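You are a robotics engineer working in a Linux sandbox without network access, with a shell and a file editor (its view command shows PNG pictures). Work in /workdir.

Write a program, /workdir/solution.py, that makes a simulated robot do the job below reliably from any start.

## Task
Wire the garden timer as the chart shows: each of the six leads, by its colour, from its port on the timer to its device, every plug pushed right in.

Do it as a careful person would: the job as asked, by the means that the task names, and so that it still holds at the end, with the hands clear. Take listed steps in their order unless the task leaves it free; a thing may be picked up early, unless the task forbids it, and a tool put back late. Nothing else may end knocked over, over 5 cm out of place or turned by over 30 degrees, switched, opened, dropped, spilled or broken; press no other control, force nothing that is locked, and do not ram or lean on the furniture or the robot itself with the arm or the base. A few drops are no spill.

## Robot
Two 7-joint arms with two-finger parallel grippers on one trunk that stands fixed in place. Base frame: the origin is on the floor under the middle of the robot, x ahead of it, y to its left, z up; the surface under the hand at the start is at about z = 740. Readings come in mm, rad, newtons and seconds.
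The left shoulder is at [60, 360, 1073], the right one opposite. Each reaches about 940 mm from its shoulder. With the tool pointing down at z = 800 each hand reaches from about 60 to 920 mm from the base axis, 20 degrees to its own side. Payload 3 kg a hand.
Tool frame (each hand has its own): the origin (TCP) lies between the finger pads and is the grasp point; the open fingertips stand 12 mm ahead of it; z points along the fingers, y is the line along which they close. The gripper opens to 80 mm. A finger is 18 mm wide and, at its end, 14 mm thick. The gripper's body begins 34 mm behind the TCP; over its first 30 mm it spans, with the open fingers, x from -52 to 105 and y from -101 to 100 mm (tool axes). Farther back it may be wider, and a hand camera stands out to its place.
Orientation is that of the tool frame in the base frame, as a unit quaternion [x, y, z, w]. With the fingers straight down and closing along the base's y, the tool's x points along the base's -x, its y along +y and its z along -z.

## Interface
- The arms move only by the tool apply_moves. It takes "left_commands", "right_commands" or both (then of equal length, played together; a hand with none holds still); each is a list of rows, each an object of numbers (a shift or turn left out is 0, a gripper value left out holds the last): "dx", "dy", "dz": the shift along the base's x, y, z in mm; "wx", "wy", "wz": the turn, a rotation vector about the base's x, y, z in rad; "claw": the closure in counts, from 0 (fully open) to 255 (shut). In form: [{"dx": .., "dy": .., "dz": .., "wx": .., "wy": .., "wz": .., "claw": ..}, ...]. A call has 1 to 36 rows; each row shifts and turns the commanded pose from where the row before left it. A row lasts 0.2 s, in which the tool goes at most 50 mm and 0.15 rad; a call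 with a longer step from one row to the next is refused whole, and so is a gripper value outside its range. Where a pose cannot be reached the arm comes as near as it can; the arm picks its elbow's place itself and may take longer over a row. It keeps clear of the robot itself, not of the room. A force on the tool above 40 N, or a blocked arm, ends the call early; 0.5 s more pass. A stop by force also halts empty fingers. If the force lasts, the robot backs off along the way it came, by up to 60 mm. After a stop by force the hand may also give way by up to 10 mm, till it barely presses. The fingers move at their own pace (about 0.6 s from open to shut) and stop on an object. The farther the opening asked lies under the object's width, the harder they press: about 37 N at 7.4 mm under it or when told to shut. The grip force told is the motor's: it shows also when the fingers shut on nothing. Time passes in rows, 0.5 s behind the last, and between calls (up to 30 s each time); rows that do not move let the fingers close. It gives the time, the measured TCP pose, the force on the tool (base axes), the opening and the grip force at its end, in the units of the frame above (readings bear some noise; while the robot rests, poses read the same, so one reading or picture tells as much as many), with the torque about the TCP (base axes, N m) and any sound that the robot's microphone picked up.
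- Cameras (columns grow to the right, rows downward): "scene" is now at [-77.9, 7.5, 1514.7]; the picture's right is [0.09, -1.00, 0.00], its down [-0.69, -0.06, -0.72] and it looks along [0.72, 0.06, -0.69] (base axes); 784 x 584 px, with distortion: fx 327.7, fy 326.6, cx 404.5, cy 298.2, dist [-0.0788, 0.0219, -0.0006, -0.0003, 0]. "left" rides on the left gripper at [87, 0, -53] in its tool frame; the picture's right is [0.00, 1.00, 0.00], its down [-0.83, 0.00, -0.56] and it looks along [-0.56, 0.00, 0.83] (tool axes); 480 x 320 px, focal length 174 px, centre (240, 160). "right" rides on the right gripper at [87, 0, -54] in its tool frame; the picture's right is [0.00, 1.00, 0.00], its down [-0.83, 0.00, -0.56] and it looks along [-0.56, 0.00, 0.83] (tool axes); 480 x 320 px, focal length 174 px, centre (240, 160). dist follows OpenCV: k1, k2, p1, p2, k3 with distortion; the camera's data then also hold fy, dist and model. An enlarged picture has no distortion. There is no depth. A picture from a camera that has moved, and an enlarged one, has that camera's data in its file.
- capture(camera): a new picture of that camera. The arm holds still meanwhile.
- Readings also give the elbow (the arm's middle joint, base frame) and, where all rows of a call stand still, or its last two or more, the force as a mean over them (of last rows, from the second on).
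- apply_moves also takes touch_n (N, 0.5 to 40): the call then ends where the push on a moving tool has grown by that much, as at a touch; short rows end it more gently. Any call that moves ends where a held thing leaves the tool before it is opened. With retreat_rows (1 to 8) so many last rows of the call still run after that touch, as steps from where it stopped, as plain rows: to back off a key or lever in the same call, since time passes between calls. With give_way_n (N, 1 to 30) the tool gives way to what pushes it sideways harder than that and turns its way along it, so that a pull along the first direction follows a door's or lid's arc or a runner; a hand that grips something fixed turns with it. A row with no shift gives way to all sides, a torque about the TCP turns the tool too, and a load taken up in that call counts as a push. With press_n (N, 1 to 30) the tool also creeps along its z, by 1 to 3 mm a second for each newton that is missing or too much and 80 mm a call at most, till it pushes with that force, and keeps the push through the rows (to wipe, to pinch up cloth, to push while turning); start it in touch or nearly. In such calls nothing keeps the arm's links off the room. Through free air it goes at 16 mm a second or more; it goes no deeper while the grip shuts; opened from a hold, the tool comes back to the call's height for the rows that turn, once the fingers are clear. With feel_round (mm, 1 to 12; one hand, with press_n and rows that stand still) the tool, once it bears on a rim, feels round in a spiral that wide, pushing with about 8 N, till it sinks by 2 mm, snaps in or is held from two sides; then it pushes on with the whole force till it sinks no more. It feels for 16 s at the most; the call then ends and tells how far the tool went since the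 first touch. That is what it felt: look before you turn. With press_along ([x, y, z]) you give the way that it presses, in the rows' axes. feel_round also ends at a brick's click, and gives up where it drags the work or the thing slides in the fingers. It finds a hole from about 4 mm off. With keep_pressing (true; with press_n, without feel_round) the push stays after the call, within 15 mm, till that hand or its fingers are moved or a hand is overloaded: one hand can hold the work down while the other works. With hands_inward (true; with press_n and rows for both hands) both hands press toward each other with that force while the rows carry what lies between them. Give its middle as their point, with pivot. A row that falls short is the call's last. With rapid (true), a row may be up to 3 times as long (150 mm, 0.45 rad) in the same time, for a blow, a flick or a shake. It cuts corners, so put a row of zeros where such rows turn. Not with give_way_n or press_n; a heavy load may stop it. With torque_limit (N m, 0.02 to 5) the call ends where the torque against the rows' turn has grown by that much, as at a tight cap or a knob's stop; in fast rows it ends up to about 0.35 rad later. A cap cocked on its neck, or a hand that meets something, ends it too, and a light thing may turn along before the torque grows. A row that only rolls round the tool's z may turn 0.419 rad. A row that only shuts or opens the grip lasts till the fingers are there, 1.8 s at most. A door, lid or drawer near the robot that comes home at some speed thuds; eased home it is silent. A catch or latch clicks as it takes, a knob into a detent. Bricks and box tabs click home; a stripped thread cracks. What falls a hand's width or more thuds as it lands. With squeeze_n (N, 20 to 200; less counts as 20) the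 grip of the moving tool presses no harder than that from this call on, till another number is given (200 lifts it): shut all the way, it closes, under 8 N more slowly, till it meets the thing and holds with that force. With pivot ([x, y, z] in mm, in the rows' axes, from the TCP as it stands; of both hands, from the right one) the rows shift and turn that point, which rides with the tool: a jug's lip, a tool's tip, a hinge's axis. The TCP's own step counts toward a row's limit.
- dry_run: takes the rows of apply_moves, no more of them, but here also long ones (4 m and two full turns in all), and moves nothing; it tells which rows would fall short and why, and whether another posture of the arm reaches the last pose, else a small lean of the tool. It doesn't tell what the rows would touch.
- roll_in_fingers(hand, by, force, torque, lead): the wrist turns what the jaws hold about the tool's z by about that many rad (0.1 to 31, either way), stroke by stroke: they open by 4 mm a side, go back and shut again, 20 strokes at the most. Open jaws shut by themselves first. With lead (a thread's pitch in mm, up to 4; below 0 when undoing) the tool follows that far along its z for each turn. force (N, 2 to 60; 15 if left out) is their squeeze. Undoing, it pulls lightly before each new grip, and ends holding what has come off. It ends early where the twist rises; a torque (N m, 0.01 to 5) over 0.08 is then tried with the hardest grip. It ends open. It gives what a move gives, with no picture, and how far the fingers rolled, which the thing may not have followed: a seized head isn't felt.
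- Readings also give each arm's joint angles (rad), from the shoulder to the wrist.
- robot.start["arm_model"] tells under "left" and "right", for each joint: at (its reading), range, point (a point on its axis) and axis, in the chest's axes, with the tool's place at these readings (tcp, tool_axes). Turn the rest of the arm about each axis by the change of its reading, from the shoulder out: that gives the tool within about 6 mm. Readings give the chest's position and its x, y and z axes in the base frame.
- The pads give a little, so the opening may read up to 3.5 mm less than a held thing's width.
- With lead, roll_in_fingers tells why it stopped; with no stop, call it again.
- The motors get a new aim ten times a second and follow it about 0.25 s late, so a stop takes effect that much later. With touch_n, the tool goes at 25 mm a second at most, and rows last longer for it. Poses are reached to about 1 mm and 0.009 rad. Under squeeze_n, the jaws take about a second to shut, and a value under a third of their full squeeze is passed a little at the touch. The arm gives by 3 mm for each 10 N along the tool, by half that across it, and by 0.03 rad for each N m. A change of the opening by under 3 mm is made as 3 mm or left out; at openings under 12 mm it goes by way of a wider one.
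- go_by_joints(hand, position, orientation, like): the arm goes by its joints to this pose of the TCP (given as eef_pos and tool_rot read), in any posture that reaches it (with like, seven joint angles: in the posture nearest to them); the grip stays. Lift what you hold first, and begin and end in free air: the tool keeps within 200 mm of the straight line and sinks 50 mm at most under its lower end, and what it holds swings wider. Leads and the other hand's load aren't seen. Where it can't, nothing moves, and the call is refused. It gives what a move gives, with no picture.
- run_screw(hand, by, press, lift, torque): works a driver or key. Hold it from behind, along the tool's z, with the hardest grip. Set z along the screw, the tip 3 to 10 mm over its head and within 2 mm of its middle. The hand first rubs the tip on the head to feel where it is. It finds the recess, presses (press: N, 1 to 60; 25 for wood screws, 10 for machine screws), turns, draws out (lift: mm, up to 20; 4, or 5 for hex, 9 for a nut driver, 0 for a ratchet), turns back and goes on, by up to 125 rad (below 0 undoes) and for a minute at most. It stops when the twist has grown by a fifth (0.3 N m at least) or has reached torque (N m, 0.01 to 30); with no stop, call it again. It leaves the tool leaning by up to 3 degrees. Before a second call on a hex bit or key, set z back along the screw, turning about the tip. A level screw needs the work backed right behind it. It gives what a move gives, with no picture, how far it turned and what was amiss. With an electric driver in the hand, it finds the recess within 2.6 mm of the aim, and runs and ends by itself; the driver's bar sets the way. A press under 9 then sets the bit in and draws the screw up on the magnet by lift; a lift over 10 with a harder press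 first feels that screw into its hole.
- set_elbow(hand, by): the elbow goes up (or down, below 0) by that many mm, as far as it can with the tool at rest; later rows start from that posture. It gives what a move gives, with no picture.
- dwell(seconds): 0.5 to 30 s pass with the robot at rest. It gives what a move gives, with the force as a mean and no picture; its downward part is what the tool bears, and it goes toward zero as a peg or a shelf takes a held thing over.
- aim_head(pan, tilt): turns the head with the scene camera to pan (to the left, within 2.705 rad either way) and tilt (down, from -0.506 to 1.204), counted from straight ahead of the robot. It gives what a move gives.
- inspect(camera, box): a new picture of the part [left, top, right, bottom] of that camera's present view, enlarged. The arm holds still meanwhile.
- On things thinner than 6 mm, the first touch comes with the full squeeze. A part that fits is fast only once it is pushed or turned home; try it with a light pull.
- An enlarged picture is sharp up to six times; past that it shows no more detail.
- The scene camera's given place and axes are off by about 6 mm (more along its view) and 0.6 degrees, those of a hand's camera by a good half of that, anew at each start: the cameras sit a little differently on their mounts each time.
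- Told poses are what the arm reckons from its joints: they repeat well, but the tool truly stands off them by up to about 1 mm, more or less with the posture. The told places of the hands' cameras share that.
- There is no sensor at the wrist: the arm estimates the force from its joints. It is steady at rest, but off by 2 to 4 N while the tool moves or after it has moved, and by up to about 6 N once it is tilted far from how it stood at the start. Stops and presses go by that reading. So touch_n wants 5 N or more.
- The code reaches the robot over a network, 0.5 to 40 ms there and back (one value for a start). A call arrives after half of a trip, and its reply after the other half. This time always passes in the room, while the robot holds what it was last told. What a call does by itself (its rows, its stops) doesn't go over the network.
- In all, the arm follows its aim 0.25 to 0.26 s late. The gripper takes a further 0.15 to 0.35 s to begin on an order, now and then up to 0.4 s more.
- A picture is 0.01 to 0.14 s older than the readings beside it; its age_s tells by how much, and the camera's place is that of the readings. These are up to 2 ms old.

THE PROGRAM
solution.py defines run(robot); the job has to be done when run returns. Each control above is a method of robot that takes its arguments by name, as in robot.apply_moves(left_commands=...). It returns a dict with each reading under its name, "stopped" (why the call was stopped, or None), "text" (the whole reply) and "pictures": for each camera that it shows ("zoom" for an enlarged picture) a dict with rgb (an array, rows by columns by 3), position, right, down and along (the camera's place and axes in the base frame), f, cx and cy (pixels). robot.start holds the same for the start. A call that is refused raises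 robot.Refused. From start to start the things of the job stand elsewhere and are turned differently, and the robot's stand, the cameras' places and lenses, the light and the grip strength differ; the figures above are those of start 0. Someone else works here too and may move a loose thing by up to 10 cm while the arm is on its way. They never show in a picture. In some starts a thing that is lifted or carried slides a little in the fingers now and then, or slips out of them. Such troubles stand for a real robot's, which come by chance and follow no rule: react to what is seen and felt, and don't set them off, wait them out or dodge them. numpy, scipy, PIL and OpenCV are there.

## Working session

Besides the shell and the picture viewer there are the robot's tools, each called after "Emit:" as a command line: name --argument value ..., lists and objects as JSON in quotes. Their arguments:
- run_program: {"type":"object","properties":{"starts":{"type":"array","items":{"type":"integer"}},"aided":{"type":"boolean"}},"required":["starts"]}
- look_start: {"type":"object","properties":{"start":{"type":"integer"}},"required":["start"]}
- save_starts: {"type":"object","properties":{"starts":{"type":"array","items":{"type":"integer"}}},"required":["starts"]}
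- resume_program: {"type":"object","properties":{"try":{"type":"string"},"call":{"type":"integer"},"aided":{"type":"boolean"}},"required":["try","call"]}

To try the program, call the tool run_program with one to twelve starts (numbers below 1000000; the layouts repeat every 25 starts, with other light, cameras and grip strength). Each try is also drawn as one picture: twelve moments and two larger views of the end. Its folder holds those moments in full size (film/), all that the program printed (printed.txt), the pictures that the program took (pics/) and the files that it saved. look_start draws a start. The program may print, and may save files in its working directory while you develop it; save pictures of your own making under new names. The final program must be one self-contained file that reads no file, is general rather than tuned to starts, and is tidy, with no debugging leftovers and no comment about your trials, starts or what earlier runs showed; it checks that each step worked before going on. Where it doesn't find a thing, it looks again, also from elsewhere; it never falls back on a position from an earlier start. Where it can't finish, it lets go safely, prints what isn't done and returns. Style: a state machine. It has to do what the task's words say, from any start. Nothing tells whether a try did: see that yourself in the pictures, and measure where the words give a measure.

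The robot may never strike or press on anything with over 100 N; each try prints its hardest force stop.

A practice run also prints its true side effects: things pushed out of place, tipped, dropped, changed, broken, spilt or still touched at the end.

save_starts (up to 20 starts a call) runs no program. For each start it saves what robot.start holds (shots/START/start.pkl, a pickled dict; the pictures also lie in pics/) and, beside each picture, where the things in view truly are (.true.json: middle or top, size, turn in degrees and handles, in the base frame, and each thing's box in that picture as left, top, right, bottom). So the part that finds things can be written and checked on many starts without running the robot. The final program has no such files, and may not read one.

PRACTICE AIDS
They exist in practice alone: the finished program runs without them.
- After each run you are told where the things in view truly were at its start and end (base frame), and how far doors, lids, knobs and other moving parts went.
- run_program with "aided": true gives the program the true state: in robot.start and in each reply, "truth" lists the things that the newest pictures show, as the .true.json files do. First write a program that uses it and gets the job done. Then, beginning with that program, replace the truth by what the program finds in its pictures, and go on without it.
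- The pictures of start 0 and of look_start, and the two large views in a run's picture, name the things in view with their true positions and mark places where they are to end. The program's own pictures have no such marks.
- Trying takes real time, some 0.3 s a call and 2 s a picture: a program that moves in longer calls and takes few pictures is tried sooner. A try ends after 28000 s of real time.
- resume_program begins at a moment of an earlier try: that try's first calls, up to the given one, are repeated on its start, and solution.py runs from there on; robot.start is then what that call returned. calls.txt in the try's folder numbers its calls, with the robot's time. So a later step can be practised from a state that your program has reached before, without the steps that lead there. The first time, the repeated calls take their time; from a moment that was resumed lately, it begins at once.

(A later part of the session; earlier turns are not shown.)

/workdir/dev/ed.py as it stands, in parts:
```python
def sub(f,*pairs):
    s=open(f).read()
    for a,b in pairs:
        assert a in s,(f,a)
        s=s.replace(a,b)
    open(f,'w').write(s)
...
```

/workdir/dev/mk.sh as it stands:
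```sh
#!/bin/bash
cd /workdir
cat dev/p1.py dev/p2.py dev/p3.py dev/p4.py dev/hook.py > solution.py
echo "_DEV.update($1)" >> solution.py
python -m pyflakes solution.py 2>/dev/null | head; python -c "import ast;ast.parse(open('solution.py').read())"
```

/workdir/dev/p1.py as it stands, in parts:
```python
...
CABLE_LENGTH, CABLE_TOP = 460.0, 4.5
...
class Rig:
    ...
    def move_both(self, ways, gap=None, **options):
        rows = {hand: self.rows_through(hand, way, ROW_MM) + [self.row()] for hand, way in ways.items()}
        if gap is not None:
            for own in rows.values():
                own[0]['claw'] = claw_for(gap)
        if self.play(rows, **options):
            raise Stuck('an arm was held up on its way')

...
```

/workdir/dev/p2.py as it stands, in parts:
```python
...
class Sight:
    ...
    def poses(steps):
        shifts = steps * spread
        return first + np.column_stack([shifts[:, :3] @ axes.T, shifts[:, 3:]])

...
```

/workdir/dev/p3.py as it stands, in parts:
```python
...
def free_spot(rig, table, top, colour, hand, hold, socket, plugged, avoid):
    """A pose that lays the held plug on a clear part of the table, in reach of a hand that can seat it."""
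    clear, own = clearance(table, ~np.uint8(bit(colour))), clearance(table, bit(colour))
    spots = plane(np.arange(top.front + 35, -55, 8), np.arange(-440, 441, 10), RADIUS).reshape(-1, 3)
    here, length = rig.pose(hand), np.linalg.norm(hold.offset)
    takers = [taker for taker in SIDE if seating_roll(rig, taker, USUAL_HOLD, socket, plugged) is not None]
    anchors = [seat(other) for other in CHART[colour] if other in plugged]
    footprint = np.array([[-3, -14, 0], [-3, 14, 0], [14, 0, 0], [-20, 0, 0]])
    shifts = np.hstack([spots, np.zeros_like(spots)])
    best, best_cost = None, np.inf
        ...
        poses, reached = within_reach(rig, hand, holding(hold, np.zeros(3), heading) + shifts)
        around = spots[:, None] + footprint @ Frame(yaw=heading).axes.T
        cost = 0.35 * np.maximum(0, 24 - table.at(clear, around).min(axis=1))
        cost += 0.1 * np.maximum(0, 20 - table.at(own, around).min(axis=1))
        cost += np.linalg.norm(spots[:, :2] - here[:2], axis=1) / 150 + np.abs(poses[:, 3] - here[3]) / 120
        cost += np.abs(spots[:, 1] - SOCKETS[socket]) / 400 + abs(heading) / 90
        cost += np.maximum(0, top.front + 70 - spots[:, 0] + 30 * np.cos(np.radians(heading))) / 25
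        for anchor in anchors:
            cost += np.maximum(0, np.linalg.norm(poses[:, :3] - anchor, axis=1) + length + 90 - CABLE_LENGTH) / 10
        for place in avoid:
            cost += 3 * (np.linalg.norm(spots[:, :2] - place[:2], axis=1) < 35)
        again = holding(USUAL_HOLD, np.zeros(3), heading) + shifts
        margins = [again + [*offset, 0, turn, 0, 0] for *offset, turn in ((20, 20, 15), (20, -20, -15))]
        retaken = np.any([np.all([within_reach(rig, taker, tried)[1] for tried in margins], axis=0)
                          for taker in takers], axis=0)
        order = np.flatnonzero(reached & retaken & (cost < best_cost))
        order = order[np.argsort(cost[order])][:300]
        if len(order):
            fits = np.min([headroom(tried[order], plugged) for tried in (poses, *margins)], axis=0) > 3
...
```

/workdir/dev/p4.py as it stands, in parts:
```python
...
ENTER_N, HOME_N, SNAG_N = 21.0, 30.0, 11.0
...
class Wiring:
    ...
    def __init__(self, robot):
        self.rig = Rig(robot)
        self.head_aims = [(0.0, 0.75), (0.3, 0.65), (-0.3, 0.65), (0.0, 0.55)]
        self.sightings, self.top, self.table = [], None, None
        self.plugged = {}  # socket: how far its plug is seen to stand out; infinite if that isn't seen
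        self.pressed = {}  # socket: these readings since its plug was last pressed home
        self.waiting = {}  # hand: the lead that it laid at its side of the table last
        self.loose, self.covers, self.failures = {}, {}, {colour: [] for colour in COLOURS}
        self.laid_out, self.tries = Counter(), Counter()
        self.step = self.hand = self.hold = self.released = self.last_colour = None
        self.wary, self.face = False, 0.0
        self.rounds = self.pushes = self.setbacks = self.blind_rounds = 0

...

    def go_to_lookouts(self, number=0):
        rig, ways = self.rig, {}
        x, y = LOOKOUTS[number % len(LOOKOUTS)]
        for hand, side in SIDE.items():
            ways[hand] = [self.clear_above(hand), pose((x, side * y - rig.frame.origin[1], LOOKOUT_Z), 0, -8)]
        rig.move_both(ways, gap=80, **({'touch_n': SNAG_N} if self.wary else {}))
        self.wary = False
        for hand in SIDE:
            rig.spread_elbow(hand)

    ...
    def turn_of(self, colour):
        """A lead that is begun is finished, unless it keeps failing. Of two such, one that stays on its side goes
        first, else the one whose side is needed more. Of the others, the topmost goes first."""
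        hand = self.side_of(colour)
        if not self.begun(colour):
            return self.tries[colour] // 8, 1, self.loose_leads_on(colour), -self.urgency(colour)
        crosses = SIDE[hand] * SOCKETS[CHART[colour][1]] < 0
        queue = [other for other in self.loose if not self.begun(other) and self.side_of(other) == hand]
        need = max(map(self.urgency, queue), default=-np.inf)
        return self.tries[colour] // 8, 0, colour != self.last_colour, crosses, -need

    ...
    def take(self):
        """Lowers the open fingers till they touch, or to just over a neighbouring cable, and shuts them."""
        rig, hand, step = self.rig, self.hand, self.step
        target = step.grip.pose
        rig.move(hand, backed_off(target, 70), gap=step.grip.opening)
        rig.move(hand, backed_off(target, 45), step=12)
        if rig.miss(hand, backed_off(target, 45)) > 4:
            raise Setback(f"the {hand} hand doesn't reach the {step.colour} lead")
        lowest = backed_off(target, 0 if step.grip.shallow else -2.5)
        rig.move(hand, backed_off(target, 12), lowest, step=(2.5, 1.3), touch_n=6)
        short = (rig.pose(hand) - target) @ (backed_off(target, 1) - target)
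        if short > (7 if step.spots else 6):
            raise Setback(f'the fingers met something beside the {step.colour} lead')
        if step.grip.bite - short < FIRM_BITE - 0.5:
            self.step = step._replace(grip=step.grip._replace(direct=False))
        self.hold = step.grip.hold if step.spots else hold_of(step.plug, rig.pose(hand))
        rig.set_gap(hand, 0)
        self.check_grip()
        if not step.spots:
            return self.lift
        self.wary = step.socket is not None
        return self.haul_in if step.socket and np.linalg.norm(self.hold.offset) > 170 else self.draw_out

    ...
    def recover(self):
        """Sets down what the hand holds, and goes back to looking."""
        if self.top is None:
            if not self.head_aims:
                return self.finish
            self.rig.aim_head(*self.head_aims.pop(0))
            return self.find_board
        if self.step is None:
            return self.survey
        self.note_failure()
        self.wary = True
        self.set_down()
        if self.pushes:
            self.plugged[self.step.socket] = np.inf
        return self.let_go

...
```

```bash
cd /workdir/dev; cat hook.py; cat brief.sh; cat ed.py; cat t9.py
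```

```text
# ======== DEV HOOK
import time, pickle, sys
_PAL=np.array([[0,200,0],[255,230,0],[255,0,0],[0,80,255],[255,255,255],[0,0,0]])
def _paint(T):
    im=np.full(T.shape+(3,),120,np.uint8)
    for lv,layer in zip(T.LEVELS,T.solid):
        for i in range(6): im[(layer>>i)&1>0]=_PAL[i] if lv<12 else (_PAL[i]*0.55+np.array([110,50,110])).astype(np.uint8)
    return im
def _f(x): return np.round(np.array(x,float),1).tolist()
_LOG=open('log.txt','w')
def _log(*a):
    print(*a,file=_LOG); _LOG.flush()
def _spy(name,fmt):
    f=globals()[name]
    def g(*a,**k):
        r=f(*a,**k); _log('     ',name,fmt(r,*a)); return r
    globals()[name]=g
_seen=seen_in_socket
_SEEN=[]
def seen_in_socket(s,c,y):
    r=_seen(s,c,y); _SEEN.append(f'{c[:3]}{y}:{r[0]:.2f}/{r[1]:.1f}'); return r
_laf=leads_at_fingertips
def leads_at_fingertips(s,tcp,ax):
    r=_laf(s,tcp,ax); w=_DEV['w']; o=r-{w.step.colour}
    if o:
        _SEEN.append('TIPS:'+','.join(o)); cv2.imwrite(f'tips{w.rounds:02d}_{len(_SEEN)}.jpg',s.view.rgb[...,::-1])
    return r
_TM=TableMap.__init__
_MAPS=[]
def _tm(self,*a):
    _TM(self,*a); _MAPS[:]=[self]
TableMap.__init__=_tm
_NCALL=[0]
class _Count:
    def __init__(s,r): s.r=r; s.start=r.start; s.Refused=r.Refused; s.truth=None
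    def __getattr__(s,n):
        f=getattr(s.r,n)
        def g(**k):
            _NCALL[0]+=1
            r=f(**k)
            if r.get('truth'): s.truth=r['truth']
            if r.get('stopped') and n=='apply_moves': _log('      stopped:',r['stopped'][:90]) if 'as much as' not in r['stopped'] else None
            if 'feel_round' in k: _log('      feel:',[l for l in r['text'].split('\n') if l.split(':')[0] not in r])
            return r
        return g
_DEV={}
_play=Rig.play
def _pl(self,rows,**k):
    r=_play(self,rows,**k)
    if len(rows)==1 and len(list(rows.values())[0])==len(ROCKING)+1 and not k and abs(list(rows.values())[0][0]['dz']-1.5)<1e-6: _SEEN.append('W')
    return r
Rig.play=_pl
_shift=Rig.shift
def _sh(self,hand,by,*a,**k):
    w=_DEV['w']
    if w.hold is None: _SEEN.append(f"({at_tail(w.step.socket,*self.pose(hand)[4:])[0]+5-self.pose(hand)[0]:.1f},{-self.force(hand)[0]:.0f})")
    else: _SEEN.append(f"({seat(w.step.socket)[0]-(self.tool(hand)[0]+self.tool(hand)[1]@w.hold.offset)[0]:.1f},{-self.force(hand)[0]:.0f})")
    return _shift(self,hand,by,*a,**k)
Rig.shift=_sh
_carry=Wiring.carry
def _filmed(self,*targets,**k):
    if not _DEV.get('film'): return _carry(self,*targets,**k)
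    last=self.rig.pose(self.hand)
    for t in targets:
        n=max(1,int(round(np.linalg.norm((t-last)[:3])/_DEV['film'])))
        for st in np.linspace(last,t,n+1)[1:]:
            _carry(self,st,**k); _DEV['n']=_DEV.get('n',0)+1
            y=SOCKETS[CHART[self.step.colour][0]]
            v=self.rig.look('scene',box_corners((-330,20),(y-420,y+420),(0,)))
            cv2.imwrite(f"f{_DEV['n']:02d}.jpg",v.rgb[...,::-1])
        last=t
Wiring.carry=_filmed
def _handpic(self,tag):
    tcp,ax=self.rig.tool(self.hand)
    v=self.rig.look(self.hand,tcp+box_corners((-20,40),(-35,35),(0,30))@ax.T)
    cv2.imwrite(f'hand{self.rounds:02d}_{tag}.jpg',v.rgb[...,::-1])
    pickle.dump((v.picture,self.hand,(tcp,ax,self.rig.gap(self.hand))),open(f'hand{self.rounds:02d}_{tag}.pkl','wb'))
_lift=Wiring.lift
def _lift2(self):
    if not _DEV.get('handpics'): return _lift(self)
    _handpic(self,0); c=Wiring.carry
    def one(self,*ts,**k):
        for i,t in enumerate(ts): c(self,t,**k); _handpic(self,i+1)
    Wiring.carry=one
    try: r=_lift(self)
    finally: Wiring.carry=c
    return None if _DEV['handpics']==2 else r
Wiring.lift=_lift2
def _wrap(name):
    f=getattr(Wiring,name)
    def g(self):
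        t0=time.time(); c0=_NCALL[0]; err=None; nxt=None; _SEEN.clear(); rig=self.rig
        if name=='survey':
            pickle.dump(dict(call=c0,frame=(rig.frame.origin,rig.frame.yaw),fix=rig.fix,mount=rig.mount,top=tuple(self.top),more=dict(laid_out=Counter(self.laid_out),tries=Counter(self.tries),pressed={k:list(v) for k,v in self.pressed.items()},last_colour=self.last_colour,waiting=dict(self.waiting)),plugged=dict(self.plugged),failures={c:[tuple(x) for x in v] for c,v in self.failures.items()},rounds=self.rounds,yaw=dict(rig.yaw),lens=rig.lens if self.rounds==0 else None),open(f'state{self.rounds+1:02d}.pkl','wb'))
        prior=self.hold
        try: nxt=f(self)
        except Exception as e: err=e
        h=self.hand; x=''
        st=self.step
        if name=='calibrate': x=f'{_f(rig.frame.origin)} {rig.frame.yaw:.2f} top {self.top}'
        if name=='survey' and not err:
            x=f'R{self.rounds} in {len(self.plugged)} '+' '.join(_SEEN)+' | '+' '.join(f'{c[:3]}({p.centre[0]:.0f},{p.centre[1]:.0f},{p.centre[2]:.0f} h{p.heading:.0f} {p.score:.2f})' for c in self.loose for p in self.loose[c])
            im=_paint(self.table)
            for c in self.loose:
                for p in self.loose[c]:
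                    a=(p.centre[:2]-self.table.low)[::-1]; b=a+direction(p.heading)[1::-1]*35
                    cv2.line(im,tuple(a.astype(int)),tuple(b.astype(int)),(0,255,255),1)
            cv2.imwrite(f'map{self.rounds:02d}.png',im[::-1,::-1,::-1])
            S=self.table.sights
            cv2.imwrite(f'top{self.rounds:02d}.jpg',_mosaic(S[:3])[...,::-1])
            if _DEV.get('keep',1): pickle.dump([(s.view.picture,'scene' if i<3 else 'left' if i<6 else 'right',None if i<3 else (*rig.tool('left' if i<6 else 'right'),80)) for i,s in enumerate(S)],open(f'survey{self.rounds:02d}.pkl','wb'))
        if name in('choose','approach') and st and st.grip:
            x=f'{st.colour}->{st.socket} {h} cost {st.cost:.1f}/{st.grip.cost:.1f} {"BEND" if st.socket is None else "CABLE" if st.spots else "direct" if st.grip.direct else "RELAY"}{"-SHALLOW"*bool(st.grip.shallow)} {_f(st.grip.pose)}'+(f' plug {_f(st.plug.centre)} h{st.plug.heading:.0f} p{st.plug.pitch:.0f} s{st.plug.score:.2f}' if st.plug else '')
        if name=='choose': x+=' cover '+' '.join(f'{c[:3]}<'+','.join(f'{o[:3]}{n}' for o,n in v.items()) for c in self.loose for v in [self.table.lying_on(c)] if v)
        if name=='approach' and _MAPS and _MAPS[0] is not self.table:
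            m=_MAPS[0]
            cv2.imwrite(f'near{self.rounds:02d}.jpg',np.hstack([s.view.rgb for s in m.sights]+[cv2.resize(_paint(m)[::-1,::-1],(320,320),interpolation=cv2.INTER_NEAREST)])[...,::-1])
        if name in('take','lift','bring','insert','aim','press_home','lay_down','lay_out','draw_out','reach_tail','haul_in','slip_free'):
            x=f'{_f(rig.pose(h))} gap {rig.gap(h)} F {_f(rig.force(h))} '+' '.join(_SEEN)
        if name=='measure': x=f'prior {_f(prior.offset)} {prior.lean:.0f} now {_f(self.hold.offset)} {self.hold.lean:.0f} s{_DEV.get("score",0):.2f}'
        if name in('insert',) and rig.robot.truth and st:
            tr=rig.robot.truth; tr=tr['things'] if isinstance(tr,dict) else tr
            tcp,ax=rig.tool(h)
            c=[rig.frame.from_base(np.array(t['centre'])) for t in tr if t['name']==st.colour+' plug']
            if c:
                c=min(c,key=lambda p:np.linalg.norm(p-tcp)); x+=f' TRUE {_f((c-tcp)@ax)} at {_f(c-seat(st.socket))}'
        if name in('insert',): cv2.imwrite(f'{name}{self.rounds:02d}_{self.pushes}.jpg',_DEV['last'].view.rgb[...,::-1])
        _log(f'#{c0} t{rig.reading["t"]:.0f} {time.time()-t0:.0f}s {name}',x,f'!!! {err}' if err else '')
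        if err: raise err
        if name=='survey' and self.rounds>=_DEV.get('stop',99): return None
        return nxt
    g.__name__=name
    setattr(Wiring,name,g)
def _mosaic(S):
    g=plane(np.arange(40.,-290,-1)*1,np.arange(560.,-560,-1),10); out=np.zeros(g.shape,np.uint8)
    for s in S:
        im,sh=s.view.sample(g); out[sh]=im[sh]
    return out
_sight=Wiring.sight
def _s(self,*a):
    _DEV['last']=_sight(self,*a); return _DEV['last']
Wiring.sight=_s
_fit=fit_plug
def fit_plug(*a,**k):
    r=_fit(*a,**k); _DEV['score']=r.score; return r
for _n in 'find_board calibrate survey choose approach take lift draw_out haul_in lay_out lay_down let_go bring aim insert reach_tail press_home slip_free recover finish'.split():
    if hasattr(Wiring,_n): _wrap(_n)
def run(robot):
    rb=_Count(robot)
    if _DEV.get('resume'): rb.start=dict(robot.start,pictures=pickle.load(open(f'/workdir/runs/{_DEV.get("first",_DEV["resume"][0])}/state01.pkl','rb'))['lens'])
    w=_DEV['w']=Wiring(rb)
    if _DEV.get('resume'):
        d,n=_DEV['resume']; s=pickle.load(open(f'/workdir/runs/{d}/state{n:02d}.pkl','rb')); rig=w.rig
        rig.frame=Frame(*s['frame']); rig.fix=s['fix']; rig.mount=s['mount']; rig.yaw=s['yaw']
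        rig.lens=pickle.load(open(f'/workdir/runs/{_DEV.get("first",d)}/state01.pkl','rb'))['lens']
        w.top=TableTop(*s['top']); w.__dict__.update(s['more']); w.pressed={k:v if isinstance(v,list) else [v] if np.isfinite(v) else [] for k,v in w.pressed.items()}; w.plugged=s['plugged']; w.failures={c:[Failure(*x) for x in v] for c,v in s['failures'].items()}; w.rounds=s['rounds']
        _NCALL[0]=s['call']; w.find_board=w.survey
    w.run()
    print('rounds',w.rounds,'troubles',w.setbacks,'t',w.rig.reading['t'])
#!/bin/bash
# compact log: one line per round
python3 - "$@" <<'P'
import sys,re
for d in sys.argv[1:]:
    print('==',d); line=''; last={}
    for l in open(f'/workdir/runs/{d}/log.txt'):
        m=re.match(r'#(\d+) t(\d+) \d+s (\w+) (.*)',l)
        if not m: continue
        c,t,n,x=m.groups(); err=x.split('!!!')[1] if '!!!' in x else ''
        if n=='survey':
            print(line); line=f'#{c} '+' '.join(x.split()[:3])
            odd=[]
            for s in x.split('|')[0].split()[3:]:
                if ':' in s and '/' in s:
                    k,v=s.split(':'); sc,o=map(float,v.split('/'))
                    if sc<.6 or k not in last or abs(o-last[k])>0.7: odd.append(k+':'+(f'{sc}/' if sc<.9 else '')+str(o)); last[k]=o
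            line+=' '+' '.join(odd)
        elif n=='choose':
            q=re.sub(r' (plug|cover) .*','',x.split('!!!')[0]); q=re.sub(r'(\.\d)(?=[,\]])','',q).replace('cost ','').replace(', ',','); line+=' '+q.strip()
        elif n=='approach' and not err: line+=' ~'+x.split('cost ')[1].split()[0].split('/')[1]+x.split('cost ')[1].split()[1][0]
        elif n=='press_home': line+=' H'+''.join(re.findall(r'\([-\d.,]+\)',x)[-1:])
        elif n=='insert': line+=' P'+''.join(re.findall(r'\([-\d.,]+\)',x)[-1:])+(re.search(r':(\S+)',x).group(1) if re.search(r':(\S+)',x) else '')
        elif n in('lay_out','lay_down','haul_in','reach_tail','slip_free'): line+=' '+n
        if err: line+=f' !{n}:{err.strip()[:60]}'
    print(line)
P
def sub(f,*pairs):
    s=open(f).read()
    for a,b in pairs:
        assert a in s,(f,a)
        s=s.replace(a,b)
    open(f,'w').write(s)
def between(f,a,b,new):
    s=open(f).read(); i=s.index(a); j=s.index(b,i) if b else len(s)
    open(f,'w').write(s[:i]+new+s[j:])
from off import *
for run,n in [a.split(':') for a in sys.argv[1:]]:
    w=world(run,int(n)); w.pressed={s:[-1] for s in w.plugged}; w.plugged={s:-1 for s in w.plugged}
    t=time.time(); w.choose(); 
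    print(run,n,' '.join(f'{c[:3]}{np.round(w.table.middle_of(c)).astype(int).tolist()}u{w.loose_leads_on(c)}'+''.join(f'b{s.grip.cost:.1f}' for s in w.bend_steps(c,0)) for c in sorted(w.loose,key=w.turn_of)))
    show(w.step)
```

```bash
cd /workdir/dev; python - <<'P'
from ed import *
sub('p3.py',("""            cost += np.maximum(0, np.linalg.norm(poses[:, :3] - anchor, axis=1) + length + 90 - CABLE_LENGTH) / 10
""","""            cost += np.maximum(0, np.linalg.norm(poses[:, :3] - anchor, axis=1) + length + 90 - CABLE_LENGTH) / 10
            cost += np.maximum(0, 60 - np.abs(spots[:, 1] - anchor[1])) / 30
"""),
('''    """A pose that lays the held plug on a clear part of the table, in reach of a hand that can seat it."""''',
'''    """A pose that lays the held plug on a clear part of the table, in reach of a hand that can seat it,
    and not under its own cable if that comes down from a socket."""'''))
sub('p4.py',
("        self.wary, self.face = False, 0.0\n","        self.face = 0.0  # how far the held plug stands out when its pin meets the board\n"),
("""        rig.move_both(ways, gap=80, **({'touch_n': SNAG_N} if self.wary else {}))
        self.wary = False
""","""        rig.move_both(ways, gap=80, touch_n=SNAG_N)
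"""),
("""    def go_to_lookouts(self, number=0):
""",'''    def go_to_lookouts(self, number=0):
        """The hands go gently, for a cable may have caught on a finger."""
'''),
("        self.wary = step.socket is not None\n",""),
("        self.wary = True\n",""),
("colour != self.last_colour, crosses, -need","colour != self.last_colour, crosses, need <= 0, -len(queue), -need"),
)
P
grep -n wary p*.py hook.py off.py; python t9.py $(ls /workdir/runs | grep '^039' | head -0) ; ls /workdir/runs | tail -15; cat off.py | head -40
```

```text
036_start80
037_start85
038_start80
039_start100
039_start101
039_start102
039_start103
039_start104
039_start105
039_start106
039_start107
039_start108
039_start109
039_start110
039_start111
from util import *
import os,time,sys
exec(''.join(open(f'/workdir/dev/p{i}.py').read() for i in (1,2,3,4)))
PAL=np.array([[0,200,0],[255,230,0],[255,0,0],[0,80,255],[255,255,255],[0,0,0]])
def paint(T):
    im=np.full(T.shape+(3,),120,np.uint8)
    for lv,layer in zip(T.LEVELS,T.solid):
        for i in range(6): im[(layer>>i)&1>0]=PAL[i] if lv<8 else (PAL[i]*0.55+np.array([110,50,110])).astype(np.uint8)
    return im
class FakeRig:
    def __init__(s,fr): s.frame=fr
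    shoulder=Rig.shoulder
def world(run,n):
    s=pickle.load(open(f'/workdir/runs/{run}/state{n:02d}.pkl','rb')); fr=Frame(*s['frame'])
    top=TableTop(*s['top'][:2])
    S=[Sight(View(p,fr,s['fix'][c]),top,h) for p,c,h in pickle.load(open(f'/workdir/runs/{run}/survey{n:02d}.pkl','rb'))]
    w=Wiring.__new__(Wiring); w.rig=FakeRig(fr); w.top=top; w.plugged=s['plugged']; w.failures={c:[Failure(*x) for x in s['failures'][c]] if isinstance(s['failures'],dict) else [] for c in COLOURS}
    for k,v in s.get('more',dict(laid_out=Counter(),tries=Counter())).items(): setattr(w,k,v)
    w.rounds=n; w.__dict__.setdefault('last_colour',None); w.__dict__.setdefault('waiting',{}); w.blind_rounds=0; w.pressed={k:v if isinstance(v,list) else [v] for k,v in w.pressed.items()}
    w.table=TableMap(S,(top.front,-590),(30,590))
    w.loose={c:w.table.plugs(c,w.plugged) for c,pair in CHART.items() if not set(pair)<=set(w.plugged)}
    return w
def F(x): return np.round(np.array(x,float),1).tolist()
def show(st): print(f'  {st.colour}->{st.socket} {st.grip.hand} {st.cost:.1f}/{st.grip.cost:.1f} {"CABLE" if st.spots else "direct" if st.grip.direct else "RELAY"} {F(st.grip.pose)}')
import glob,json,re
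def near(run,n):
    """the three close-ups of round n, as sights"""
    d=f'/workdir/runs/{run}/'; s=pickle.load(open(d+f'state{n:02d}.pkl','rb')); fr=Frame(*s['frame']); top=TableTop(*s['top'][:2])
    L=open(d+'log.txt').read(); L=L[L.index(f'survey R{n} '):]
    m=re.search(r'#(\d+) \S+ \S+ approach (\w+)->.*? (left|right) cost .*?\[(.*?)\]',L); c0=int(m.group(1)); hand=m.group(3); tg=np.array(eval(m.group(4)))
    ins=[int(l.split()[0]) for l in open(d+'calls.txt') if l.split()[-1]=='inspect']
    pics=sorted(glob.glob(d+'pics/*_zoom.png'),key=lambda f:int(f.split('/')[-1].split('_')[0]))
    S=[]
    for k in [i for i,c in enumerate(ins) if c>c0][:3]:
        j=json.load(open(pics[k][:-3]+'json')); p={a:np.array(b) if isinstance(b,list) else b for a,b in j.items()}; p['rgb']=cv2.imread(pics[k])[...,::-1].copy()
        v=View(p,fr,s['fix'][hand]); off,ax=s['mount'][hand]; axes=v.axes@ax.T
        S.append(Sight(v,top,(v.position-axes@off,axes,20)))
    return S,tg,m.group(2)
def classes(s):
    im=np.full(s.view.rgb.shape,120,np.uint8)
```

```bash
cd /workdir/dev; python t9.py 039_start107:3 039_start107:4 2>&1 | tail; ./mk.sh "stop=60"; awk 'length>120{print FILENAME": "FNR}' p?.py; df -h /workdir | tail -1
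```

```text
039_start107 3 yel[-145, 530]u0b3.3 blu[-146, -472]u0b3.8 whi[-122, 141]u0b1.9 bla[-77, -222]u0b2.0 gre[-126, -176]u0b1.7 red[-61, 196]u1b1.7
  yellow->HEDGE left 2.0/0.8 direct [-84.6, 457.6, 14.0, 36.3, 16.0, 0.0]
039_start107 4 yel[-128, 396]u0b4.4 blu[-147, -470]u0b3.8 whi[-121, 141]u0b2.1 bla[-77, -223]u0b2.2 gre[-125, -177]u0b1.8 red[-61, 195]u1b2.9
  yellow->ZONE 2 left 3.7/3.7 direct [-123.2, 531.9, 14.0, 8.6, 16.0, 0.0]
/dev/vda        252G   12G   70G  15% /
```

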